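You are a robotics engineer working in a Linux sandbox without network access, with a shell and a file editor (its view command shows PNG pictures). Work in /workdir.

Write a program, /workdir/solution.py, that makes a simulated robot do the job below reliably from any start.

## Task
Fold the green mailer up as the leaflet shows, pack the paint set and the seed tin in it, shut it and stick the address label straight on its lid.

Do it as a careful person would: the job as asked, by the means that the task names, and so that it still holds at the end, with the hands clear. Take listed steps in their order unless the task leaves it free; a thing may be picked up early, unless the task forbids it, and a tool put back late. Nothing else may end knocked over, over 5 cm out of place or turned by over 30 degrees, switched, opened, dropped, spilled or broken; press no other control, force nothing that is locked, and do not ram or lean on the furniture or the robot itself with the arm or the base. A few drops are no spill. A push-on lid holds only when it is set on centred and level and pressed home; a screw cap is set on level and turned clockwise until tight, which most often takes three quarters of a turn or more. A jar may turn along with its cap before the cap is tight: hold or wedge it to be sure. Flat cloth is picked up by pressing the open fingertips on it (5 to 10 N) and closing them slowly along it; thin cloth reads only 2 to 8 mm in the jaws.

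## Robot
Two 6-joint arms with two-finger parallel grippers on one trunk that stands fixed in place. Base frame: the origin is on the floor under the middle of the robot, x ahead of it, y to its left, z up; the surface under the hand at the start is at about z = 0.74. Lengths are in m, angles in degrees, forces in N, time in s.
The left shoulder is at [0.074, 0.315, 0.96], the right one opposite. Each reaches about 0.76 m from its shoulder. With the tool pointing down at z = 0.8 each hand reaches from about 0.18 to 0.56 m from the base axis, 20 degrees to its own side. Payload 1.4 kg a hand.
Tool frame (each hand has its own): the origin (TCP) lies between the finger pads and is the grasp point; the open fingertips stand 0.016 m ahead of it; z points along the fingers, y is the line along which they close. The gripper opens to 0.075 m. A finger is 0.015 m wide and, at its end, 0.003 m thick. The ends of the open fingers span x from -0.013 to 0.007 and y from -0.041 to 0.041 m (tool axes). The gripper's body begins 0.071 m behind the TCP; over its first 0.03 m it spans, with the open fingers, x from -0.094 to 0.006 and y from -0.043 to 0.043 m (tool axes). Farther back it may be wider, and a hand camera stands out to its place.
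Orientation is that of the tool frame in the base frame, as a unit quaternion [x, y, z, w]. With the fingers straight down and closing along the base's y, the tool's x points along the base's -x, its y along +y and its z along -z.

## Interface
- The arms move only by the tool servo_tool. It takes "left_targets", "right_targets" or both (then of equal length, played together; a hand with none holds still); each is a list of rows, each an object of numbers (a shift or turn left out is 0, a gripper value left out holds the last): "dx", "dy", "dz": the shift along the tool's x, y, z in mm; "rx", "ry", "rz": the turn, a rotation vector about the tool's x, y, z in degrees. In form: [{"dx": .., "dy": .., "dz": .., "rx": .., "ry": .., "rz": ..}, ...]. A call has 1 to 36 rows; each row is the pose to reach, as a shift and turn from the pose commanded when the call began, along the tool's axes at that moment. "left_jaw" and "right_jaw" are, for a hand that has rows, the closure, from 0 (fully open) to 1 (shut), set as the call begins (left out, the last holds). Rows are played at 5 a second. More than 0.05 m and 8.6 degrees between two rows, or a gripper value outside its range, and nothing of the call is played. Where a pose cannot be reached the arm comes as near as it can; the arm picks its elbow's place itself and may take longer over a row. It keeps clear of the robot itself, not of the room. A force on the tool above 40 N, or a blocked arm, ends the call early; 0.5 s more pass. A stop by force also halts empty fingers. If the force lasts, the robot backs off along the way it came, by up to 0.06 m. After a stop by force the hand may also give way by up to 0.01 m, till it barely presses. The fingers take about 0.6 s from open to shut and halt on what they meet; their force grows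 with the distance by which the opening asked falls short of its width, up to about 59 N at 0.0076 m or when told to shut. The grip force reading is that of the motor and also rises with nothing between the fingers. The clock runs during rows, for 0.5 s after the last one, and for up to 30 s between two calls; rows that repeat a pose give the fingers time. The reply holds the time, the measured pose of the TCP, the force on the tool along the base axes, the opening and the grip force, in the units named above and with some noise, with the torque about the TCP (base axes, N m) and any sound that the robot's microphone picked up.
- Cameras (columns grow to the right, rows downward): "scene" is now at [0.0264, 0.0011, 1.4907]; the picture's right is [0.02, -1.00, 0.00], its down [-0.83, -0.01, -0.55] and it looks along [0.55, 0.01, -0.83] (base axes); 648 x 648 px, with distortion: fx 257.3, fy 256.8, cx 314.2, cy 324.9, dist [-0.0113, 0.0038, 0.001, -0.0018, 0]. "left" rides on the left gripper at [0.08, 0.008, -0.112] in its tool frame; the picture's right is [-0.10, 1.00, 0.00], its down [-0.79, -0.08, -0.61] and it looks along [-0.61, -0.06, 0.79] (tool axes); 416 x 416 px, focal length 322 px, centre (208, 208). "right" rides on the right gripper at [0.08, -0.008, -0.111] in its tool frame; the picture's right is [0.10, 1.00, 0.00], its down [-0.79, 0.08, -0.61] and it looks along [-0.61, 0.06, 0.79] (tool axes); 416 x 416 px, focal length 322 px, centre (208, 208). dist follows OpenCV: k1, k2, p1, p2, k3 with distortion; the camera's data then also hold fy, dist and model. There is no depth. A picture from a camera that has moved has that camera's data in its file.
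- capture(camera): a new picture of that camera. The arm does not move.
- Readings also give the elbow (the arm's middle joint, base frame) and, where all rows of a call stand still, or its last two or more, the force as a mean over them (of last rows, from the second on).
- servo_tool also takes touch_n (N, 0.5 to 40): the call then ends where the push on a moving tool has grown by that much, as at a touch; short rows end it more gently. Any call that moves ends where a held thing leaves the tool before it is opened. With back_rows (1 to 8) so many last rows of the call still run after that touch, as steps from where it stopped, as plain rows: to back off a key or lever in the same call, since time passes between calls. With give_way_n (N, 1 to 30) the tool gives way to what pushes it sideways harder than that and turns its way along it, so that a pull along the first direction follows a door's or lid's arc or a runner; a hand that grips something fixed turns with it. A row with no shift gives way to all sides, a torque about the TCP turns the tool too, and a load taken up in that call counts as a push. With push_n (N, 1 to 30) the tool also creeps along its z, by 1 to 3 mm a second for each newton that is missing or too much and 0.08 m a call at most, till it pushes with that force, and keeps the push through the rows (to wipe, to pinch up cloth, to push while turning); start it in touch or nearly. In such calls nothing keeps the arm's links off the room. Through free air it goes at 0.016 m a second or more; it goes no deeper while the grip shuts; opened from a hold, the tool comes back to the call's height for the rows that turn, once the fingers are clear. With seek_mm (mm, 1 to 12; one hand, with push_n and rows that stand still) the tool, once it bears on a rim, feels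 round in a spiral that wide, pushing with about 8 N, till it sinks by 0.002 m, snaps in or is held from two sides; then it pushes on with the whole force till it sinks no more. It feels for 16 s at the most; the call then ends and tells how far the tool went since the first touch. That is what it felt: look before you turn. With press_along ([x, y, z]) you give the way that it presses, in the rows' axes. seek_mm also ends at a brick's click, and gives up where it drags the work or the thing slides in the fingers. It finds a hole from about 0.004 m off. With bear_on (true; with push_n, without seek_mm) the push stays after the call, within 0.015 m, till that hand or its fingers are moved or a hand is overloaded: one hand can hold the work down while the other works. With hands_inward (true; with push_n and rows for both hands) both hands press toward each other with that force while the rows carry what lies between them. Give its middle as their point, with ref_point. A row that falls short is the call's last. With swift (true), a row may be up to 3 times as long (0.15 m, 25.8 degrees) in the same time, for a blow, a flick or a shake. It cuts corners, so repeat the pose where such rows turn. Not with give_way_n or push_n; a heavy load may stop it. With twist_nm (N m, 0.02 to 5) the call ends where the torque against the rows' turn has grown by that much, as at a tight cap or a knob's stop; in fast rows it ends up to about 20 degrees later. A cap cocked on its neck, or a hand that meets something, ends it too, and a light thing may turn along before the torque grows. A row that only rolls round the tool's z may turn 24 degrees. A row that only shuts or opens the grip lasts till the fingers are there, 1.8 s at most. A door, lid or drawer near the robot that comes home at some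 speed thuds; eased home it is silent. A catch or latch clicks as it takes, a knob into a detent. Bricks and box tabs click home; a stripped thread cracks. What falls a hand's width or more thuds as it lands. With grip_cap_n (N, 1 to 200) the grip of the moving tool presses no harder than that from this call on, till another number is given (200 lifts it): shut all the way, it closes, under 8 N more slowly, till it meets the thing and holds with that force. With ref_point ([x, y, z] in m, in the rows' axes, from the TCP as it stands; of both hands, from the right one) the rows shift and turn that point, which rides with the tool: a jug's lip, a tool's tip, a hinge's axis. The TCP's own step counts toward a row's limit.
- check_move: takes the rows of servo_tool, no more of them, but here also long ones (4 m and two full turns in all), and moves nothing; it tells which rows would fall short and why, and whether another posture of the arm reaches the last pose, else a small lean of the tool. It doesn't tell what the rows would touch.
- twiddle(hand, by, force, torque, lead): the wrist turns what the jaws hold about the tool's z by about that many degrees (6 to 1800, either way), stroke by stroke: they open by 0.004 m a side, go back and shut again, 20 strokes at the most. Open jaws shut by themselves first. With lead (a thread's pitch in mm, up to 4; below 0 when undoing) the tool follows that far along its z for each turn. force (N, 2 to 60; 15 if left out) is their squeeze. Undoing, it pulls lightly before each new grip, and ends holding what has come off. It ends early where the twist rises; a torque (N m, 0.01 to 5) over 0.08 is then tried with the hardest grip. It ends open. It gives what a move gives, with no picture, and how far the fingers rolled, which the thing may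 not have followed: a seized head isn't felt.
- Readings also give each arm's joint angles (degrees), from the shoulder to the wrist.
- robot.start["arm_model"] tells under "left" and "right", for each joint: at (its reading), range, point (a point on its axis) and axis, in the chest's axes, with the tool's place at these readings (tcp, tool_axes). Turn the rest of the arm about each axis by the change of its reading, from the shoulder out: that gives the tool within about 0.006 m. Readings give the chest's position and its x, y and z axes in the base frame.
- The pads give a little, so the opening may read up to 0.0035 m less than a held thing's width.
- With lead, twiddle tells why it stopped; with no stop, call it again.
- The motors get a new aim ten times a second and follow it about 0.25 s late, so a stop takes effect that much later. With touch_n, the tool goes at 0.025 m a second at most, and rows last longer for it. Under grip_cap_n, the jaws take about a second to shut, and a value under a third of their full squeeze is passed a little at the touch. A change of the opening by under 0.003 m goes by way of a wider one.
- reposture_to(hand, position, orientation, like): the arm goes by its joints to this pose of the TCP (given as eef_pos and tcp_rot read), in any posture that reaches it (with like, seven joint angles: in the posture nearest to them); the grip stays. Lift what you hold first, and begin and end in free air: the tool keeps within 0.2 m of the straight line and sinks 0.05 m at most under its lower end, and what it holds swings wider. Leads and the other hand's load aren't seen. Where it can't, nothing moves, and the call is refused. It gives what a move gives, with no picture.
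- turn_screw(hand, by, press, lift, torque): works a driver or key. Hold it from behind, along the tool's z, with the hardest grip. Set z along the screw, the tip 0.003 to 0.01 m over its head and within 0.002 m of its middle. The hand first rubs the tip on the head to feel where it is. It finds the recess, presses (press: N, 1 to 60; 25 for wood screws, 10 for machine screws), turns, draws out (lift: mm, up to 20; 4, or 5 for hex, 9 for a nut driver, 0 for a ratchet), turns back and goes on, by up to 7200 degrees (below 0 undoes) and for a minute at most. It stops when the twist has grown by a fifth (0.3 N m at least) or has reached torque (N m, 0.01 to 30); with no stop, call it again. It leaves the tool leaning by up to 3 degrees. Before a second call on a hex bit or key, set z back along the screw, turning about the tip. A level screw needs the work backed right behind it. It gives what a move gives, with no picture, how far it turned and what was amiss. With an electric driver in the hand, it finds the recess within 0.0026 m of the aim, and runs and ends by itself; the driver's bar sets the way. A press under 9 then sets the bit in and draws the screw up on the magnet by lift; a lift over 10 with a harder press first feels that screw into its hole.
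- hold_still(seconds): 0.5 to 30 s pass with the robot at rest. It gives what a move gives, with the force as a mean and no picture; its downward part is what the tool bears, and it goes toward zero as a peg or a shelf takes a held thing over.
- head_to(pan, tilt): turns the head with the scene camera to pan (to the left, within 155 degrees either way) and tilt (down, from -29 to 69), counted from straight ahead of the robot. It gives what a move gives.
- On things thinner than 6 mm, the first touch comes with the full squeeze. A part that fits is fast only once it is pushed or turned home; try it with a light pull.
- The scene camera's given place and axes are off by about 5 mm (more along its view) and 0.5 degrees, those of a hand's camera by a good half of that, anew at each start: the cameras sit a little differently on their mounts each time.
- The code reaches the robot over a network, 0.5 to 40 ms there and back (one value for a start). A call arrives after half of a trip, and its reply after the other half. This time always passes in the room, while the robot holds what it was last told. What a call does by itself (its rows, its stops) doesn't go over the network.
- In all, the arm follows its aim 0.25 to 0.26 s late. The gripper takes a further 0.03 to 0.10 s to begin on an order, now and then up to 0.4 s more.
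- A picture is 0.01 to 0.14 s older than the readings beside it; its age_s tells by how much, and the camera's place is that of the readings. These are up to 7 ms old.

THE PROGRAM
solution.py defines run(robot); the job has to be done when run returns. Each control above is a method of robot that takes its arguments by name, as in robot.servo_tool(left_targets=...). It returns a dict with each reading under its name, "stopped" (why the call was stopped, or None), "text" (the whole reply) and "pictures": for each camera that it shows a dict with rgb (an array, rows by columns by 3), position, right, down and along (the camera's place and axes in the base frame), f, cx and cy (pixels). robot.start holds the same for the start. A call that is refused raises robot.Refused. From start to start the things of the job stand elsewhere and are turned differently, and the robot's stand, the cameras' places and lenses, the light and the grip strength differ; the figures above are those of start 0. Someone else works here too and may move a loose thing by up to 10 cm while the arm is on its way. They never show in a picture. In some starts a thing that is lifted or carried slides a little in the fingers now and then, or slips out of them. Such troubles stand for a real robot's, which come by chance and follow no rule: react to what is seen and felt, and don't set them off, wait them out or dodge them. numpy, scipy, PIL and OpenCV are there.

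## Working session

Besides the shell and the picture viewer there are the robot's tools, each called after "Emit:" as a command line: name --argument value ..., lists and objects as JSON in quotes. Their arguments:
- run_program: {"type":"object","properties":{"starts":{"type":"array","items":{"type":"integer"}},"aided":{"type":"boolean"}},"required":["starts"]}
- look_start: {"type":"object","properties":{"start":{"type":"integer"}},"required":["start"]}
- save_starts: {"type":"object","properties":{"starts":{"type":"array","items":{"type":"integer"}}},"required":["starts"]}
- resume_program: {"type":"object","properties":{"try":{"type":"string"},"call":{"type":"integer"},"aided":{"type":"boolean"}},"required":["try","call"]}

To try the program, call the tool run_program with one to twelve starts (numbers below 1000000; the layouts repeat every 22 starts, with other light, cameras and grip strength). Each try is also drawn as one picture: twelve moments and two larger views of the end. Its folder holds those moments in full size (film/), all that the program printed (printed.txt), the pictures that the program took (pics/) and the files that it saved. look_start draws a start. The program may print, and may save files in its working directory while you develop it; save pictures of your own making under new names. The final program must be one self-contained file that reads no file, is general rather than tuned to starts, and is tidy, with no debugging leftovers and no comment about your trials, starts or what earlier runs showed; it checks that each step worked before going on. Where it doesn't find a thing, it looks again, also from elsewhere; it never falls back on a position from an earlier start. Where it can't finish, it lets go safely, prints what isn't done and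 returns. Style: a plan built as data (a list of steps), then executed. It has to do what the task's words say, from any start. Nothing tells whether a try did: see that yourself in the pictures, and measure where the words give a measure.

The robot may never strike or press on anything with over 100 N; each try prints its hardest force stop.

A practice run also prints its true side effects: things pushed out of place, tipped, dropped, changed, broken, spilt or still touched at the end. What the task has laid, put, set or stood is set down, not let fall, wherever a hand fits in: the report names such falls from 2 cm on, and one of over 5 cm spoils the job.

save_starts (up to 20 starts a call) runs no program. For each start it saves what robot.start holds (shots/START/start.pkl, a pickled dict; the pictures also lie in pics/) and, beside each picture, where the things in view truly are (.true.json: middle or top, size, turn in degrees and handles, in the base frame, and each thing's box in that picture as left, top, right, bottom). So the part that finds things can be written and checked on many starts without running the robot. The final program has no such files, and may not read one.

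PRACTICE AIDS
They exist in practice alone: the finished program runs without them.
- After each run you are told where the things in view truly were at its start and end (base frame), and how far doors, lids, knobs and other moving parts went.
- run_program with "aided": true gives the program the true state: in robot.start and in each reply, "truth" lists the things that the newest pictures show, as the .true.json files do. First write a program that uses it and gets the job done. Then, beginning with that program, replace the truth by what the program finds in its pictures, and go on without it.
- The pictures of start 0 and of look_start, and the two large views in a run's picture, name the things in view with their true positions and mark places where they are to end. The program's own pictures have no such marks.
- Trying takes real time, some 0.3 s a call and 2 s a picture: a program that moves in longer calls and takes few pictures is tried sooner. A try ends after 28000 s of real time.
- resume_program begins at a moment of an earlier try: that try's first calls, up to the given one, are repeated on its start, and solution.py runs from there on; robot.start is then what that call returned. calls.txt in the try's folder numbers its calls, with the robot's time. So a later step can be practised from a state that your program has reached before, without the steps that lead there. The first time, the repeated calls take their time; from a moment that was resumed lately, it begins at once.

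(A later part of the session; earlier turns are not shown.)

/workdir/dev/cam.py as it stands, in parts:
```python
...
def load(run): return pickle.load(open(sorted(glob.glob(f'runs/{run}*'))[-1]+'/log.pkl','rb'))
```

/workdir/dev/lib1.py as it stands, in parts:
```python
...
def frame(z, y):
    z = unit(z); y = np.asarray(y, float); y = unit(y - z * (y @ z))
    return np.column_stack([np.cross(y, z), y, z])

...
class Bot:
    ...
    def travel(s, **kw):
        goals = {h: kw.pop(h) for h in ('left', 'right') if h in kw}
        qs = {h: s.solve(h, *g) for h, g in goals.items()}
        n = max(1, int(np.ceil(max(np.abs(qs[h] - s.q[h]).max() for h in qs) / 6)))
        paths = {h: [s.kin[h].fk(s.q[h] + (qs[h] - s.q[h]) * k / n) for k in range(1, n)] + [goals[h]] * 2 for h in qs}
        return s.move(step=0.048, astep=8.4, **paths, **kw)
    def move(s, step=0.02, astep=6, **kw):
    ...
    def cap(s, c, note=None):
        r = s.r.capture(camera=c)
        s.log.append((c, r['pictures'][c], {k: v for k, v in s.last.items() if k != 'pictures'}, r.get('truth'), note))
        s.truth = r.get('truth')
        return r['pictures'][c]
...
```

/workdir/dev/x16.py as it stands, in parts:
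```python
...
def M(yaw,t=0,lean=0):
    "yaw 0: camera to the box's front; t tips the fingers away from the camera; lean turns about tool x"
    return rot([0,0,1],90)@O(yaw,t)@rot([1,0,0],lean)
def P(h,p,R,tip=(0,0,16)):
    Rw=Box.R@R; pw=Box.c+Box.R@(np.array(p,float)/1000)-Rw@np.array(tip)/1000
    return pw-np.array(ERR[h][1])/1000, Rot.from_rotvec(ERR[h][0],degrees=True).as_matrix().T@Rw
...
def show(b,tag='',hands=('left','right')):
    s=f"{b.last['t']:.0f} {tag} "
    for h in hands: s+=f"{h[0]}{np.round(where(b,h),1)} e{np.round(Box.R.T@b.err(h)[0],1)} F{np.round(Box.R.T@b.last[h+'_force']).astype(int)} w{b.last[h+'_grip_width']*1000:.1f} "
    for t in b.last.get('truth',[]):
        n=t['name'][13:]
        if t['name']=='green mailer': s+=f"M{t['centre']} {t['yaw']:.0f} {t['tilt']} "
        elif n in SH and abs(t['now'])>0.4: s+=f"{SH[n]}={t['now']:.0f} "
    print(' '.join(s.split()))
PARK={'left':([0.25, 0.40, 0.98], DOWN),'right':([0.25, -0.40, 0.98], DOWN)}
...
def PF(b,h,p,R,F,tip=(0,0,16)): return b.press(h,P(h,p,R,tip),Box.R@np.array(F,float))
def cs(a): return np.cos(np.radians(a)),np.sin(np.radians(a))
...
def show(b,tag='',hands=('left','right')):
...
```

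```bash
cd /workdir; ls; ls dev runs; cat dev/lib1.py
```

```text
dev
pics
runs
shots
solution.py
start0
tmp
tools_montage.py
dev:
cam.py
e1.py
e2.py
e3.py
e4.py
e5.py
flat.py
lib0.py
lib1.py
model.py
mont.py
reach.py
t1.py
t2.py
t3.py
x16.py

runs:
003_start16
004_start16
005_start16
006_start16
007_start16
008_start16
009_start16
010_start16
011_start16
012_start16
013_start16
014_start16
015_start16
016_start16
017_start16
import time
import numpy as np
import cv2
from scipy.spatial.transform import Rotation as Rot

def unit(v):
    v = np.asarray(v, float); return v / np.linalg.norm(v)

def frame(z, y):
    z = unit(z); y = np.asarray(y, float); y = unit(y - z * (y @ z))
    return np.column_stack([np.cross(y, z), y, z])

def rot(axis, deg):
    return Rot.from_rotvec(unit(axis) * np.radians(deg)).as_matrix()

class Kin:
    def __init__(s, m, chest, axes):
        A = np.array(axes).T; k = [0, 1, 3, 4, 5, 6]
        s.at = np.array(m['at'])[k]; s.rng = np.array(m['range'])[k] + [2, -2]
        s.pt = np.array(m['point'])[k] @ A.T + chest
        s.ax = np.array([unit(a) for a in np.array(m['axis'])[k] @ A.T])
        s.p = A @ m['tcp'] + chest; s.R = A @ np.array(m['tool_axes']).T
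    def fk(s, q, full=False):
        R = np.eye(3); t = np.zeros(3); P = []; W = []
        for i in range(6):
            P.append(R @ s.pt[i] + t); W.append(R @ s.ax[i])
            r = cv2.Rodrigues(s.ax[i] * np.radians(q[i] - s.at[i]))[0]
            t = t + R @ (s.pt[i] - r @ s.pt[i]); R = R @ r
        p = R @ s.p + t; R = R @ s.R
        return (p, R, np.array(P), np.array(W)) if full else (p, R)
    def ik(s, p, R, q):
        q = np.array(q, float)
        for _ in range(60):
            p0, R0, P, W = s.fk(q, True)
            e = np.r_[p - p0, 0.2 * cv2.Rodrigues(R @ R0.T)[0].ravel()]
            if np.linalg.norm(e) < 1e-4: break
            J = np.vstack([np.cross(W, p0 - P).T, 0.2 * W.T])
            d = np.degrees(np.linalg.solve(J.T @ J + 1e-5 * np.eye(6), J.T @ e))
            d *= min(1, 25 / np.abs(d).max())
            q = np.clip(q + d, s.rng[:, 0], s.rng[:, 1])
        return q, np.linalg.norm(e)


KP = np.array([80, 80, 80, 10, 10, 10.])
class Unreachable(Exception): pass

class Bot:
    def __init__(s, robot):
        s.r = robot; s.last = st = robot.start
        am = st.get('arm_model') or ARM_MODEL
        s.kin = {h: Kin(am[h], np.array(st['chest position']), st['chest axes']) for h in ('left', 'right')}
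        s.cmd = {}; s.q = {}; s.log = []; s.calls = []
        for h in s.kin: s.sync(h)
    def sync(s, h):
        s.cmd[h] = s.pose(h); s.q[h] = s.joints(h)
    def joints(s, h):
        return np.array(s.last[h + '_joint angles'])[[0, 1, 3, 4, 5, 6]]
    def pose(s, h):
        return np.array(s.last[h + '_eef_pos']), Rot.from_quat(s.last[h + '_tcp_rot']).as_matrix()
    def solve(s, h, p, R):
        k = s.kin[h]; p = np.array(p, float)
        az = np.degrees(np.arctan2(p[1] - k.pt[0][1], p[0] - k.pt[0][0])) * k.ax[0][2]
        for q0 in (s.q[h], [az, 30, 90, 40, 90, 0], [az, 30, 90, 40, 90, 100], [az, 30, 90, 40, 90, -100], [az, 50, 120, -50, 90, 80], [az, 50, 120, -50, 90, -80]):
            q, e = k.ik(p, R, q0)
            if e < 3e-4: return q
        raise Unreachable(f'{h} {np.round(p, 3)} {np.round(q)} {e:.4f}')
    def travel(s, **kw):
        goals = {h: kw.pop(h) for h in ('left', 'right') if h in kw}
        qs = {h: s.solve(h, *g) for h, g in goals.items()}
        n = max(1, int(np.ceil(max(np.abs(qs[h] - s.q[h]).max() for h in qs) / 6)))
        paths = {h: [s.kin[h].fk(s.q[h] + (qs[h] - s.q[h]) * k / n) for k in range(1, n)] + [goals[h]] * 2 for h in qs}
        return s.move(step=0.048, astep=8.4, **paths, **kw)
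    def move(s, step=0.02, astep=6, **kw):
        paths = {h: kw.pop(h) for h in ('left', 'right') if h in kw}
        paths = {h: (v if isinstance(v, list) else [v]) for h, v in paths.items()}
        dense = {h: [] for h in paths}; cur = {h: s.cmd[h] for h in paths}
        for i in range(len(next(iter(paths.values())))):
            n = 1; rv = {}
            for h in paths:
                p, R = paths[h][i]; rv[h] = Rot.from_matrix(R @ cur[h][1].T).as_rotvec()
                n = max(n, int(np.ceil(np.linalg.norm(np.array(p) - cur[h][0]) / step)), int(np.ceil(np.degrees(np.linalg.norm(rv[h])) / astep)))
            for h in paths:
                p, R = paths[h][i]
                for k in range(1, n + 1):
                    dense[h].append((cur[h][0] + (np.array(p) - cur[h][0]) * k / n, Rot.from_rotvec(rv[h] * k / n).as_matrix() @ cur[h][1]))
                cur[h] = dense[h][-1]
        qs = {}
        for h in paths:
            q = s.q[h]; qs[h] = []
            for p, R in dense[h]:
                q, e = s.kin[h].ik(p, R, q); qs[h].append(q)
                if e > 1e-3: raise Unreachable(f'{h} {np.round(p, 3)} {np.round(q)} {e:.4f}')
        N = len(next(iter(dense.values())))
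        for a in range(0, N, 36):
            args = dict(kw); before = dict(s.cmd), dict(s.q)
            for h in paths:
                p0, R0 = s.cmd[h]; rows = []
                for p, R in dense[h][a:a + 36]:
                    v = np.r_[R0.T @ (p - p0) * 1000, Rot.from_matrix(R0.T @ R).as_rotvec(degrees=True)]
                    rows.append(dict(zip(('dx', 'dy', 'dz', 'rx', 'ry', 'rz'), map(float, v))))
                args[h + '_targets'] = rows
                s.cmd[h] = dense[h][a:a + 36][-1]; s.q[h] = qs[h][a:a + 36][-1]
            c = s.r.check_move(**{k: v for k, v in args.items() if k.endswith('_targets')})
            if 'fall short' in c['text']:
                s.cmd, s.q = before; raise Unreachable(c['text'][:200])
            s.last = s.r.servo_tool(**args)
            extra = {k: v for k, v in s.last.items() if not k.startswith(('stops so', 'stopped in', 'left_', 'right_', 'chest', 'head', 'left joints', 'right joints')) and k not in ('text', 't', 'truth', 'pictures') and v}
            if extra: print('  !', s.last['t'], [(k[:5], str(v)[:90]) for k, v in extra.items()])
            s.calls.append((dict(s.cmd), dict(s.q), {k: v for k, v in s.last.items() if k not in ('pictures', 'text')}))
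            short = [h for h in s.kin if s.last['stopped'] or any(k.startswith(h + ' hand out') for k in s.last)]
            for h in short: s.sync(h)
            if short: break
        return s.last
    def press(s, h, pose, F):
        k = s.kin[h]; q, e = k.ik(*pose, s.q[h]); p, R, P, W = k.fk(q, True)
        tau = np.cross(W, p + R[:, 2] * 0.016 - P) @ F
        return k.fk(q + np.degrees(tau / KP))
    def err(s, h):
        p, R = s.pose(h)
        return np.round((p - s.cmd[h][0]) * 1000, 1), np.round(Rot.from_matrix(R @ s.cmd[h][1].T).as_rotvec(degrees=True), 1)
    def cap(s, c, note=None):
        r = s.r.capture(camera=c)
        s.log.append((c, r['pictures'][c], {k: v for k, v in s.last.items() if k != 'pictures'}, r.get('truth'), note))
        s.truth = r.get('truth')
        return r['pictures'][c]
DOWN = frame([0, 0, -1], [0, 1, 0])
def O(yaw, t=0, roll=0):
    return rot([0, 0, 1], yaw) @ rot([0, 1, 0], -t) @ rot([0, 0, 1], roll) @ DOWN
ARM_MODEL = {'left': {'at': [17.29, 15.18, 0.0, 92.65, 72.12, 90.33, 17.41], 'range': [[-148.0, 173.0], [-88.0, 118.0], [0.0, 0.0], [2.0, 175.0], [-88.0, 88.0], [2.0, 178.0], [-118.0, 118.0]], 'point': [[0.06, 0.3, -0.0409], [0.0791, 0.294, 0.0], [0.0791, 0.294, 0.0], [0.1451, 0.2735, 0.2548], [0.3853, 0.1987, 0.2369], [0.4231, 0.187, 0.1629], [0.3855, 0.1989, 0.1276]], 'axis': [[0.0, 0.0, -1.0], [0.2972, 0.9548, 0.0], [0.0, 0.0, 0.0], [0.2972, 0.9548, 0.0], [0.2972, 0.9548, 0.0], [0.9548, -0.2972, 0.0008], [-0.0025, -0.0053, 1.0]], 'slides': [False, False, False, False, False, False, False], 'tcp': [0.3418, 0.1995, -0.0035], 'tool_axes': [[-1.0, -0.0021, -0.0025], [-0.0021, 1.0, 0.0053], [0.0025, 0.0053, -1.0]]}, 'right': {'at': [-22.82, 5.77, 0.0, 104.64, 69.78, 90.62, -22.86], 'range': [[-148.0, 173.0], [-88.0, 118.0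], [0.0, 0.0], [2.0, 175.0], [-88.0, 88.0], [2.0, 178.0], [-118.0, 118.0]], 'point': [[0.06, -0.3, -0.0409], [0.0784, -0.3077, 0.0], [0.0784, -0.3077, 0.0], [0.1029, -0.318, 0.2627], [0.3338, -0.4152, 0.2334], [0.37, -0.4304, 0.1593], [0.3333, -0.4154, 0.1241]], 'axis': [[0.0, 0.0, 1.0], [0.3878, 0.9218, 0.0], [0.0, 0.0, 0.0], [0.3878, 0.9218, 0.0], [0.3878, 0.9218, 0.0], [-0.9218, 0.3878, 0.0034], [-0.0073, -0.0086, -0.9999]], 'slides': [False, False, False, False, False, False, False], 'tcp': [0.2884, -0.4166, -0.0065], 'tool_axes': [[-1.0, -0.0008, 0.0073], [-0.0008, 1.0, -0.0086], [-0.0073, -0.0086, -0.9999]]}}

import pickle, sys, traceback
def run(robot):
    b = Bot(robot)
    out = sys.stdout; sys.stdout = open('out.txt', 'w')
    try: main(b)
    except Exception: print([f.lineno for f in traceback.extract_tb(sys.exc_info()[2])], repr(sys.exc_info()[1]))
    sys.stdout.close(); sys.stdout = out
    pickle.dump(b.log, open('log.pkl', 'wb'))
    pickle.dump(b.calls, open('calls.pkl', 'wb'))
```

```bash
cd /workdir; cat dev/x16.py; cat dev/e4.py; cat dev/model.py
```

```text
np.set_printoptions(suppress=True, linewidth=200)
ERR={'right':([-4,1.5,-0.6],[5,-8,-1]),'left':([2.5,-1.5,-2.7],[3,2,0])}
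class Box:
    R=rot([0,0,1],-93.6); c=np.array([0.44,0.021,0.74])
SH={'front wall':'F','back wall':'B','lid':'lid','tuck flap':'tuck'}
for s_ in ('left','right'):
    for n_,k_ in (('front ear','fe'),('back ear','be'),('outer wall','o'),('wall top','t'),('inner wall','i'),('lid wing','w')): SH[s_+' '+n_]=s_[0].upper()+k_
def M(yaw,t=0,lean=0):
    "yaw 0: camera to the box's front; t tips the fingers away from the camera; lean turns about tool x"
    return rot([0,0,1],90)@O(yaw,t)@rot([1,0,0],lean)
def P(h,p,R,tip=(0,0,16)):
    Rw=Box.R@R; pw=Box.c+Box.R@(np.array(p,float)/1000)-Rw@np.array(tip)/1000
    return pw-np.array(ERR[h][1])/1000, Rot.from_rotvec(ERR[h][0],degrees=True).as_matrix().T@Rw
def where(b,h,tip=(0,0,16)):
    p,R=b.pose(h);R=Rot.from_rotvec(ERR[h][0],degrees=True).as_matrix()@R
    return Box.R.T@(p+np.array(ERR[h][1])/1000+R@np.array(tip)/1000-Box.c)*1000
def show(b,tag='',hands=('left','right')):
    s=f"{b.last['t']:.0f} {tag} "
    for h in hands: s+=f"{h[0]}{np.round(where(b,h),1)} e{np.round(Box.R.T@b.err(h)[0],1)} F{np.round(Box.R.T@b.last[h+'_force']).astype(int)} w{b.last[h+'_grip_width']*1000:.1f} "
    for t in b.last.get('truth',[]):
        n=t['name'][13:]
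        if t['name']=='green mailer': s+=f"M{t['centre']} {t['yaw']:.0f} {t['tilt']} "
        elif n in SH and abs(t['now'])>0.4: s+=f"{SH[n]}={t['now']:.0f} "
    print(' '.join(s.split()))
PARK={'left':([0.25, 0.40, 0.98], DOWN),'right':([0.25, -0.40, 0.98], DOWN)}
def tru(b,n):
    return next((t for t in b.last.get('truth',[]) if t['name']==('green mailer '+n).strip()),None)
def ang(b,n):
    t=tru(b,n); return None if t is None else round(t['now'])
def upd(b):
    A=[];B=[]
    for n,p in (('',(0,0)),('front wall',(0,-56.5)),('back wall',(0,56.5)),('left outer wall',(-93.1,0)),('right outer wall',(93.1,0))):
        t=tru(b,n)
        if t: A.append(p);B.append(t.get('pivot',t['centre'])[:2])
    A=np.array(A)@[1,1j]/1000;B=np.array(B)@[1,1j]
    if len(A)<2: print('no upd');return
    a=np.angle(np.sum((B-B.mean())*np.conj(A-A.mean())));c=B.mean()-np.exp(1j*a)*A.mean()
    Box.R=rot([0,0,1],np.degrees(a));Box.c=np.array([c.real,c.imag,0.74])
def PF(b,h,p,R,F,tip=(0,0,16)): return b.press(h,P(h,p,R,tip),Box.R@np.array(F,float))
def cs(a): return np.cos(np.radians(a)),np.sin(np.radians(a))
def dq(b,h): return np.round(b.joints(h)-b.q[h],1)
def force(b,h):
    k=b.kin[h];q,_=k.ik(*b.pose(h),b.joints(h));p,R,Pj,W=k.fk(q,True)
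    J=np.cross(W,p+R[:,2]*0.012-Pj);w=1/np.array([.4,.6,.6,.07,.07,.07])
    return np.round(Box.R.T@np.linalg.lstsq(J*w[:,None],np.radians(b.q[h]-q)*KP*w,rcond=None)[0],1)
def show(b,tag='',hands=('left','right')):
    s=f"{b.last['t']:.0f} {tag} "
    for h in hands: s+=f"{h[0]}{np.round(where(b,h)).astype(int).tolist()} F{force(b,h).tolist()} w{b.last[h+'_grip_width']*1000:.0f} "
    for t in b.last.get('truth',[]):
        n=t['name'][13:]
        if t['name']=='green mailer': s+=f"M{np.round(Box.R.T@(t['centre']-Box.c)*1000).astype(int).tolist()} {t['yaw']:.0f} {t['tilt']} "
        elif n in SH and abs(t['now'])>1.4: s+=f"{SH[n]}={t['now']:.0f} "
    print(' '.join(s.split()).replace(', ',','))
def main(b):
    b.travel(**PARK,left_jaw=0,right_jaw=0.2); b.cap('scene')
    RL=M(-90,38);tip=(3,30,16)
    RW=lambda lean: rot([1,0,0],lean)@M(90,32)
    b.travel(left=P('left',[0,45,30],RL))
    b.move(left=[P('left',[0,45,9],RL),PF(b,'left',[0,45,6],RL,[0,0,-6]),PF(b,'left',[0,-25,6],RL,[0,-1,-6]),P('left',[0,-20,30],RL)],step=0.008); show(b,'drag');upd(b)
    RR=RW(30)
    b.travel(left=P('left',[-35,0,30],RL),right=P('right',[35,-140,30],RR,tip))
    b.move(left=[P('left',[-35,0,9],RL),PF(b,'left',[-35,0,9],RL,[0,0,-17])],step=0.008)
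    b.move(right=[P('right',[35,-135,-18],RR,tip),PF(b,'right',[35,-110,-18],RR,[0,3,0],tip)],step=0.006);show(b,'in');b.cap('right')
    for y,z in ((-109,-9),(-108,0),(-104,8),(-96,14),(-88,20)):
        b.move(right=PF(b,'right',[35,y,z],RR,[0,3,2],tip),step=0.005);show(b,'',['right'])
    if ang(b,'front wall')<10: return
    def at(a,f):
        c,s=cs(a); r=42
        return PF(b,'right',[38,-56.5-r*c-max(0,(60-a)*0.3)*s,r*s-max(0,(60-a)*0.3)*c],RW(max(-10,min(30,100-a))),[0,f*s,f*c],tip)
    for a in (45,60,75,90,110,130,150):
        upd(b)
        b.move(right=[at(aa,3) for aa in np.linspace(40,a,4)],step=0.006,astep=3); show(b,f'a{a}',['right'])
        if a==110: b.cap('right');b.cap('left');b.cap('scene')
        b.move(right=at(a-12,1.5),step=0.006,astep=3); show(b,'  less',['right'])
        b.move(right=at(max(30,a-30),0),step=0.006,astep=3); show(b,'  less',['right'])
        b.move(right=at(max(25,a-75),0),step=0.006,astep=3); show(b,'  rel',['right'])
        b.last=b.r.hold_still(seconds=3); print('  after 3 s',ang(b,'front wall'))
"""Own rough MuJoCo model of the cell, for planning."""
import numpy as np, mujoco, cv2, pickle
from scipy.spatial.transform import Rotation as Rot
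AM=pickle.load(open('/workdir/shots/16/start.pkl','rb'))['arm_model']
J6=[0,1,3,4,5,6]
f=lambda v:' '.join(f'{x:.6g}' for x in np.ravel(v))
wq=lambda R:f(np.roll(Rot.from_matrix(R).as_quat(),1))
T=2.8
# finger sections in the tool frame (mm): z, xmin, xmax, thickness
SEC=[(16,-6,5,2.4),(0,-19,5.5,4.8),(-22,-42,6,12),(-48,-88,6,24),(-58,-88,6,25)]
def arm(h,assets):
    m=AM[h];pt=np.array(m['point'])[J6]+[0,0,0.96];ax=np.array(m['axis'])[J6];at=np.radians(np.array(m['at'])[J6])
    tcp=np.array(m['tcp'])+[0,0,0.96];R=Rot.from_matrix(np.array(m['tool_axes']).T).as_matrix()
    cap=lambda n,a,b,r,ms,t='capsule':f'<geom name="{h}_{n}" class="{h}" type="{t}" fromto="{f(a)} {f(b)}" size="{r}" mass="{ms}"/>'
    tl=lambda v:tcp+R@np.array(v)/1000
    up=np.cross(pt[3]-pt[2],ax[2]);up/=np.linalg.norm(up);d=(pt[3]-pt[2])/np.linalg.norm(pt[3]-pt[2])
    kink=pt[2]+0.06*(0.238*d+0.971*up)
    G=[cap('l1',pt[0],pt[1],0.035,0.3),cap('l2',pt[1],pt[2],0.035,1.5),cap('l3',kink,pt[3],0.03,0.8)+cap('l3b',pt[2],kink,0.04,0.2),
       cap('l4',pt[3]-ax[3]*0.034,pt[3]+ax[3]*0.034,0.032,0.1,'cylinder')+cap('l4b',pt[4]-ax[4]*np.sign(ax[4]@d)*0.07,pt[4],0.03,0.37,'cylinder'),
       cap('l5',tl([-44,0,-150]),tl([-44,0,-125]),0.03,0.4,'cylinder')]
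    s=''
    for i in range(6):
        s+=f'<body name="{h}{i}" gravcomp="1"><joint name="{h}{i}" pos="{f(pt[i])}" axis="{f(ax[i])}" ref="{at[i]}" armature="{0.032 if i<3 else 0.0018}" frictionloss="{[0.3,0.55,0.5,0.06,0.05,0.05][i]}"/>'+(G[i] if i<5 else '')
    s+=cap('l6',tl([-44,0,-125]),tl([-44,0,-85]),0.03,0.4,'cylinder')
    s+=f'<body name="{h}_tool" gravcomp="1" pos="{f(tcp)}" quat="{wq(R)}"><geom name="{h}_palm" class="{h}" type="box" pos="-0.044 0 -0.072" size="0.05 0.043 0.014" mass="0.1"/>'
    cy=0.008 if h=='left' else -0.008
    s+=f'<geom name="{h}_cam" class="{h}" type="box" pos="0.087 {cy} -0.121" size="0.011 0.011 0.011" euler="0 -0.66 0" mass="0.02"/>'+cap('stalk',[-0.015,0,-0.121],[0.085,cy,-0.121],0.005,0.01)
    for sg in (1,-1):
        n=f'{h}_f{"p" if sg>0 else "m"}'
        s+=f'<body name="{n}" gravcomp="1"><joint name="{n}" type="slide" axis="0 {sg} 0" range="0 0.0376" armature="0.3" damping="60"/>'
        for i in range(len(SEC)-1):
            V=[(x,sg*y,z) for z,x0,x1,t in SEC[i:i+2] for x in (x0,x1) for y in (0,t)]
            assets.append(f'<mesh name="{n}{i}" vertex="{f(np.array(V)/1000)}"/>')
            s+=f'<geom name="{n}{i}" class="{h}" type="mesh" mesh="{n}{i}" mass="0.02" friction="0.9" priority="1"/>'
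        s+='</body>'
    return s+'</body>'*7
mir=lambda P:[(-x,y) for x,y in P]
sym=lambda P:P+mir(P)[::-1]
EAR=[(90,59.5),(139,59.5),(142,62),(142,103),(118,116.3),(90,117.5)]
# name, parent, hinge point, axis, outline
PANELS=[('base',None,(0,0),None,sym([(93.1,-56.5),(93.1,56.5)])),
 ('front wall','base',(0,-56.5),(-1,0),sym([(90,-119.5),(90,-56.5)])),('back wall','base',(0,56.5),(1,0),sym([(90,56.5),(90,119.6)])),
 ('lid','back wall',(0,119.6),(1,0),sym([(82,119.6),(82,229)])),('tuck flap','lid',(0,229),(1,0),sym([(77,229),(77,268),(72,280),(60,285)]))]
for nm,s in (('right',1),('left',-1)):
    S=lambda P:[(s*x,y) for x,y in P]
    PANELS+=[(nm+' front ear','front wall',(s*89.9,-88.7),(0,-s),S([(x,-y) for x,y in EAR])),(nm+' back ear','back wall',(s*89.9,88.7),(0,-s),S(EAR)),
     (nm+' outer wall','base',(s*93.1,0),(0,-s),S([(93.1,-57.5),(156.4,-57.5),(156.4,57.5),(93.1,57.5)])),
     (nm+' wall top',nm+' outer wall',(s*156.4,0),(0,-s),S([(156.4,-53),(163,-53),(163,53),(156.4,53)])),
     (nm+' inner wall',nm+' wall top',(s*163,0),(0,-s),S([(163,-53),(225.3,-51.5),(225.3,51.5),(163,53)])),
     (nm+' lid wing','lid',(s*82,173),(0,-s),S([(82,122),(100,126),(113,136),(126,152),(136,170),(136,204),(82,224)]))]
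def panel(p,assets):
    n,par,hp,ax,P=p;P=np.array(P,float)
    if ax is not None:
        nrm=np.array([-ax[1],ax[0]]);d=(P-hp)@nrm;P=P+np.outer(np.maximum(0,0.8-d),nrm)
        if 'inner' in n: P[:,0]=np.clip(P[:,0],-224.3,224.3)
    V=[(x,y,z) for x,y in P for z in (-T/2,T/2)]
    assets.append(f'<mesh name="{n}" vertex="{f(np.array(V)/1000)}"/>')
    j='<freejoint name="box"/>' if par is None else f'<joint name="{n}" pos="{hp[0]/1000} {hp[1]/1000} 0" axis="{ax[0]} {ax[1]} 0" armature="2e-5" damping="0.004" stiffness="0.5" frictionloss="0.004"/>'
    return f'<body name="{n}">{j}<geom name="{n}" class="card" type="mesh" mesh="{n}"/>'+''.join(panel(c,assets) for c in PANELS if c[1]==n)+'</body>'
def build(extra=''):
    A=[];body=arm('left',A)+arm('right',A)+panel(PANELS[0],A)
    act=''.join(f'<position joint="{h}{i}" kp="{80 if i<3 else 10}" kv="{5 if i<3 else 1.0}"/>' for h in('left','right') for i in range(6))
    act+=''.join(f'<position joint="{h}_f{c}" kp="15000" forcerange="-59 59"/>' for h in('left','right') for c in 'pm')
    eq=''.join(f'<joint joint1="{h}_fp" joint2="{h}_fm" solref="0.004 1"/>' for h in('left','right'))
    return mujoco.MjModel.from_xml_string(f'''<mujoco><compiler angle="radian"/><option timestep="0.002" integrator="implicitfast" cone="elliptic" impratio="10"><flag multiccd="enable"/></option>
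<default><geom solref="0.004 1" solimp="0.98 0.999 0.001"/><default class="left"><geom contype="1" conaffinity="14" rgba=".45 .45 .7 1"/></default><default class="right"><geom contype="2" conaffinity="13" rgba=".7 .45 .45 1"/></default>
<default class="card"><geom contype="4" conaffinity="15" density="170" friction="0.35" rgba=".25 .7 .4 1"/></default></default><asset>{''.join(A)}</asset>
<worldbody><geom name="table" type="plane" pos="0.5 0 0.74" size="1 1 0.1" contype="8" conaffinity="7" friction="0.45" rgba=".85 .75 .55 1"/>
<geom name="stand" type="box" pos="0.06 0 0.883" size="0.097 0.45 0.01" contype="0" conaffinity="0" rgba=".3 .3 .3 1"/>{body}{extra}</worldbody><equality>{eq}</equality><actuator>{act}</actuator></mujoco>''')
def render(m,d,look,az,el,span=0.4,S=400,dist=1.2):
    a,e=np.radians([az,el]);fw=np.array([np.cos(e)*np.cos(a),np.cos(e)*np.sin(a),-np.sin(e)]);rt=np.array([np.sin(a),-np.cos(a),0]);dn=np.cross(fw,rt)
    o=np.array(look)-fw*dist;u=np.linspace(-span/2,span/2,S)/dist
    V=(fw+u[None,:,None]*rt+u[:,None,None]*dn).reshape(-1,3);V/=np.linalg.norm(V,axis=1)[:,None]
    g=np.zeros(S*S,np.int32);D=np.zeros(S*S)
    try: mujoco.mj_multiRay(m,d,o,V.ravel(),None,1,-1,g,D,S*S,5.)
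    except TypeError: mujoco.mj_multiRay(m,d,o,V.ravel(),None,1,-1,g,D,None,S*S,5.)
    X=(V*D[:,None]).reshape(S,S,3);g=g.reshape(S,S)
    n=np.cross(np.gradient(X,axis=0),np.gradient(X,axis=1));n/=np.linalg.norm(n,axis=2)[...,None]+1e-15
    L=-fw+0.5*rt-0.6*dn;L/=np.linalg.norm(L)
    im=m.geom_rgba[g][...,:3]*(0.35+0.75*np.abs(n@L))[...,None];im[g<0]=1
    bd=m.geom_bodyid[g];ed=(bd!=np.roll(bd,1,0))|(bd!=np.roll(bd,1,1));im[ed]*=0.4
    return np.ascontiguousarray((np.clip(im,0,1)*255).astype(np.uint8)[...,::-1])
def ids(m,pre): return [i for i in range(m.ngeom) if m.geom(i).name.startswith(pre)]
def mindist(m,d,A,B,cut=0.1):
    A=np.array(A);B=np.array(B);best=(cut,'','')
    lb=np.linalg.norm(d.geom_xpos[A][:,None]-d.geom_xpos[B][None],axis=2)-m.geom_rbound[A][:,None]-m.geom_rbound[B][None]
    lb[:,m.geom_rbound[B]==0]=-1
    for k in np.argsort(lb.ravel()):
        i,j=divmod(k,len(B))
        if lb[i,j]>best[0]: break
        x=mujoco.mj_geomDistance(m,d,int(A[i]),int(B[j]),cut,None)
        if x<best[0] and x!=0: best=(x,m.geom(A[i]).name,m.geom(B[j]).name)
    return best
```

View /workdir/start0/pics/000_scene.png

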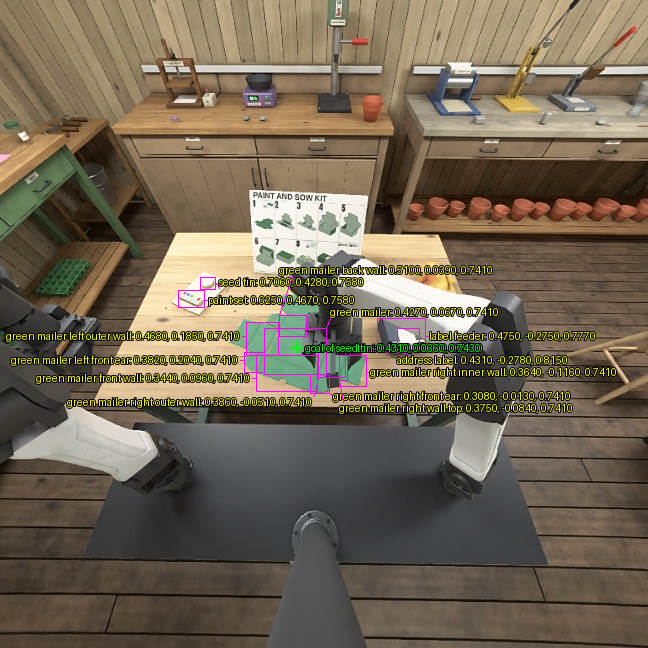

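```bash
cd /workdir; cat > dev/e6.py <<'EOF'
def main(b):
    b.travel(**PARK,left_jaw=1,right_jaw=0.6); b.cap('scene')
    RL=M(-90,38);tip=(0,-15,16)
    def RW(l):
        c,s=cs(l); return frame([-s,0,-c],[-c,0,s])
    b.travel(left=P('left',[-10,0,30],RL),right=P('right',[237,0,25],RW(10),tip))
    b.move(left=[P('left',[-10,0,9],RL),PF(b,'left',[-10,0,6],RL,[0,0,-13])],right=[P('right',[237,0,3],RW(10),tip),PF(b,'right',[237,0,0],RW(10),[0,0,-3],tip)],step=0.008);show(b,'down')
    b.move(right=PF(b,'right',[225,0,0],RW(10),[-6,0,-1],tip),step=0.004);show(b,'in');b.cap('right')
    for a in (10,20,35,50):
        c,s=cs(a); f=5 if a<30 else 3
        b.move(right=PF(b,'right',[160+65*c,0,65*s],RW(10+a*0.4),[-f*c+s,0,-f*s+c],tip),step=0.004);show(b,f'a{a}',['right'])
    b.cap('right');b.cap('scene')
    c,s=cs(55)
    b.move(right=P('right',[160+42*c,0,42*s+3],RW(30),tip),step=0.004);show(b,'under',['right'])
    b.move(right=[P('right',[160+42*c,0,42*s+3],RW(30),(0,-1.5,16))]*3,step=0.004,right_jaw=1);show(b,'pinch',['right']);b.cap('right');b.cap('scene')
    def at(o,i,r=42):
        c,s=cs(o);c2,s2=cs(o+i)
        return P('right',[93.1+66*c+r*c2,0,1.4+66*s+r*s2],RW(90-o-i))
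    def rel(tag):
        show(b,tag,['right'])
        b.move(right=[b.cmd['right']]*4,right_jaw=0);show(b,'  open',['right'])
        b.last=b.r.hold_still(seconds=4);show(b,'  4s',[])
    b.move(right=[at(0,a) for a in (60,70,80,90)],step=0.006);rel('i90')
    b.move(right=[b.cmd['right']]*4,right_jaw=1)
    b.move(right=[at(0,a) for a in (100,110,120,130)],step=0.006);rel('i130');b.cap('left');b.cap('scene')
    b.move(right=[b.cmd['right']]*4,right_jaw=1)
    b.move(right=[at(0,90),at(15,60),at(30,40),at(45,20),at(60,10),at(75,0)],step=0.006);rel('o75');b.cap('left');b.cap('scene')
EOF
cat dev/lib1.py dev/x16.py dev/e6.py > solution.py; python3 - <<'EOF'
import json,glob
for f in glob.glob('/workdir/shots/16/pics/*scene*.true.json'):
    d=json.load(open(f))
    d=d if isinstance(d,list) else d.get('things',d)
    for t in d: 
        if 'mailer ' not in t['name'] or 'front wall' in t['name']: print(t)
EOF
```

```text
{'name': 'green mailer', 'centre': [0.44, 0.021, 0.741], 'size': [0.186, 0.113, 0.003], 'yaw': -94.0, 'tilt': 0, 'foot_top_z': [0.74, 0.743], 'box': [284, 308, 364, 359]}
{'name': 'paint set', 'centre': [0.459, 0.448, 0.758], 'size': [0.09, 0.034, 0.018], 'yaw': 6.0, 'tilt': 0, 'foot_top_z': [0.749, 0.767], 'box': [148, 291, 171, 324]}
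{'name': 'seed tin', 'centre': [0.468, 0.358, 0.758], 'size': [0.05, 0.05, 0.018], 'yaw': 6.0, 'tilt': 0, 'foot_top_z': [0.749, 0.767], 'box': [184, 300, 204, 316]}
{'name': 'address label', 'centre': [0.467, -0.293, 0.815], 'size': [0.05, 0.076, 0.0], 'yaw': -100.0, 'tilt': 0, 'foot_top_z': [0.815, 0.816], 'box': [449, 305, 473, 337]}
{'name': 'green mailer front wall', 'centre': [0.352, 0.026, 0.741], 'moves': 'turns', 'axis': [0.06, 1.0, 0.0], 'pivot': [0.383, 0.024, 0.741], 'now': 0.0, 'shut_open': [90.0, 0.0], 'box': [280, 347, 359, 383]}
{'name': 'label feeder', 'centre': [0.511, -0.301, 0.777], 'size': [0.12, 0.118, 0.075], 'yaw': -100.0, 'tilt': 0, 'foot_top_z': [0.74, 0.815], 'box': [426, 281, 487, 343]}
{'name': 'gift board', 'centre': [0.464, 0.4, 0.744], 'size': [0.13, 0.18, 0.009], 'yaw': 6.0, 'tilt': 0, 'foot_top_z': [0.74, 0.749], 'box': [139, 289, 219, 333]}
```

Emit:
run_program --starts '[16]' --aided true

```text
start 16: the program ran to its end; ended at 30 s after 33 calls; force stops 0; side effects: kit box is still touched; picture: runs/018_start16/film.png
truly, at the start (base frame, m): green mailer middle [0.44, 0.021, 0.741], turned -94.0 degrees; paint set middle [0.459, 0.448, 0.758], turned 6.0 degrees; green mailer inside top [0.444, 0.021, 0.743], turned -94.0 degrees; seed tin middle [0.468, 0.358, 0.758], turned 6.0 degrees; address label middle [0.467, -0.293, 0.815], turned -100.0 degrees; green mailer left front ear middle [0.36, 0.141, 0.741], turned to -0.0 degrees (shut 90.0, open 0.0); green mailer left wall top middle [0.45, 0.181, 0.741], turned to 0.0 degrees (shut 90.0, open 0.0); green mailer left inner wall middle [0.452, 0.215, 0.741], turned to 0.0 degrees (shut 90.0, open 0.0); green mailer left outer wall middle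 [0.447, 0.146, 0.741], turned to -0.0 degrees (shut 90.0, open 0.0); green mailer front wall middle [0.352, 0.026, 0.741], turned to 0.0 degrees (shut 90.0, open 0.0); green mailer left back ear middle [0.533, 0.13, 0.741], turned to 0.0 degrees (shut 90.0, open 0.0); label feeder middle [0.511, -0.301, 0.777], turned -100.0 degrees; gift board middle [0.464, 0.4, 0.744], turned 6.0 degrees; green mailer back wall middle [0.528, 0.016, 0.741], turned to -0.0 degrees (shut 90.0, open 0.0); green mailer right inner wall middle [0.428, -0.173, 0.741], turned to 0.0 degrees (shut 90.0, open 0.0); green mailer right front ear middle [0.346, -0.088, 0.741], turned to -0.0 degrees (shut 90.0, open 0.0)
truly, at the end (base frame, m): green mailer middle [0.44, 0.021, 0.741], turned -94.0 degrees; paint set middle [0.459, 0.448, 0.758], turned 6.0 degrees; green mailer inside top [0.444, 0.021, 0.743], turned -94.0 degrees; seed tin middle [0.468, 0.358, 0.758], turned 6.0 degrees; address label middle [0.467, -0.293, 0.815], turned -100.0 degrees; green mailer right wall top middle [0.43, -0.139, 0.741], turned to -0.0 degrees (shut 90.0, open 0.0); green mailer right outer wall middle [0.432, -0.104, 0.741], turned to 0.0 degrees (shut 90.0, open 0.0); green mailer right inner wall middle [0.428, -0.173, 0.741], turned to -0.0 degrees (shut 90.0, open 0.0); green mailer back wall middle [0.528, 0.016, 0.741], turned to 0.0 degrees (shut 90.0, open 0.0); green mailer front wall middle [0.352, 0.026, 0.741], turned to 0.0 degrees (shut 90.0, open 0.0); green mailer left outer wall middle [0.447, 0.146, 0.741], turned to 0.0 degrees (shut 90.0, open 0.0); green mailer right front ear middle [0.346, -0.088, 0.742], turned to 0.0 degrees (shut 90.0, open 0.0); green mailer right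 back ear middle [0.519, -0.099, 0.742], turned to 0.0 degrees (shut 90.0, open 0.0); green mailer left back ear middle [0.533, 0.13, 0.741], turned to 0.0 degrees (shut 90.0, open 0.0); green mailer left front ear middle [0.36, 0.141, 0.742], turned to 0.0 degrees (shut 90.0, open 0.0); green mailer left wall top middle [0.45, 0.181, 0.742], turned to -0.0 degrees (shut 90.0, open 0.0)
truly, parts that move: green mailer left front ear turns from 90 (shut) to 0 (open) degrees: -0 at the start, -0 to -0 on the way, 0 at the end; green mailer left wall top turns from 90 (shut) to 0 (open) degrees: 0 at the start, 0 to 0 on the way, -0 at the end; green mailer left inner wall turns from 90 (shut) to 0 (open) degrees: 0 at the start, 0 to 0 on the way, 0 at the end; green mailer left outer wall turns from 90 (shut) to 0 (open) degrees: -0 at the start, -0 to -0 on the way, 0 at the end; green mailer front wall turns from 90 (shut) to 0 (open) degrees: 0 at the start, 0 to 0 on the way, 0 at the end; green mailer left back ear turns from 90 (shut) to 0 (open) degrees: 0 at the start, 0 to 0 on the way, 0 at the end; green mailer back wall turns from 90 (shut) to 0 (open) degrees: -0 at the start, -0 to -0 on the way, 0 at the end; green mailer right inner wall turns from 90 (shut) to 0 (open) degrees: 0 at the start, 0 to 0 on the way, -0 at the end
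```

```bash
cd /workdir; cat $(ls -d runs/* | tail -1)/out.txt
```

```text
9 down l[-14,0,7] F[1.3,0.4,-14.0] w0 r[230,-1,33] F[-5.5,1.5,-18.3] w30 M[0,0,1] -94 0
12 in l[-14,0,7] F[1.3,0.4,-13.9] w0 r[222,-2,34] F[-11.9,1.6,-17.4] w31 M[0,0,1] -94 0
14 a10 r[189,8,32] F[-2.4,0.0,-3.9] w30 M[0,0,1] -94 0
15 a20 r[187,0,31] F[0.2,0.1,0.9] w30 M[0,0,1] -94 0
16 a35 r[193,-2,42] F[0.4,0.1,0.9] w30 M[0,0,1] -94 0
17 a50 r[188,-2,52] F[0.2,0.2,0.4] w30 M[0,0,1] -94 0
19 under r[172,1,47] F[-0.5,-0.2,-1.0] w30 M[0,0,1] -94 0
20 pinch r[183,2,41] F[-0.7,-0.0,-1.1] w0 M[0,0,1] -94 0
22 i90 r[160,0,44] F[-0.0,-0.0,-0.3] w0 M[0,0,1] -94 0
24 open r[160,0,44] F[0.0,-0.1,-0.5] w75 M[0,0,1] -94 0
29 4s M[0,0,1] -94 0
[135, 217, 92] Unreachable('right [ 0.427 -0.097  0.79 ] [ 35.  75.  34.  86. 115.  42.] 0.0233')
```

```bash
cd /workdir; ls runs/018_start16/film runs/018_start16/pics | head -50; cat dev/mont.py
```

```text
runs/018_start16/film:
00_0s.png
01_2s.png
02_2s.png
03_9s.png
04_15s.png
05_15s.png
06_17s.png
07_17s.png
08_20s.png
09_29s.png
10_29s.png
11_30s.png

runs/018_start16/pics:
000_left.json
000_left.png
000_right.json
000_right.png
000_scene.json
000_scene.png
003_scene.json
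003_scene.png
011_right.json
011_right.png
021_right.json
021_right.png
022_scene.json
022_scene.png
027_right.json
027_right.png
028_scene.json
028_scene.png
import sys,cv2,numpy as np,glob,os
# usage: mont.py run pattern [cols] [size] ; scene pictures are cropped to the table
run=sorted(glob.glob(f'runs/{sys.argv[1]}*'))[-1]
fs=sorted(sum([glob.glob(f'{run}/pics/{p}.png') for p in sys.argv[2].split(',')],[]))
cols=int(sys.argv[3]) if len(sys.argv)>3 else 3
S=int(sys.argv[4]) if len(sys.argv)>4 else 416
crop=[int(v) for v in sys.argv[5].split(',')] if len(sys.argv)>5 else None
ims=[]
for f in fs:
    im=cv2.imread(f)
    if 'scene' in f and crop: im=im[crop[1]:crop[1]+crop[2],crop[0]:crop[0]+crop[2]]
    im=cv2.resize(im,(S,S),interpolation=cv2.INTER_CUBIC)
    im=(255*(im/255.)**0.75).astype(np.uint8)
    cv2.putText(im,os.path.basename(f)[:-4],(3,14),0,0.5,(0,0,255),1)
    ims.append(im)
while len(ims)%cols: ims.append(np.zeros_like(ims[0]))
cv2.imwrite('tmp/a.png',np.vstack([np.hstack(ims[i:i+cols]) for i in range(0,len(ims),cols)]))
```

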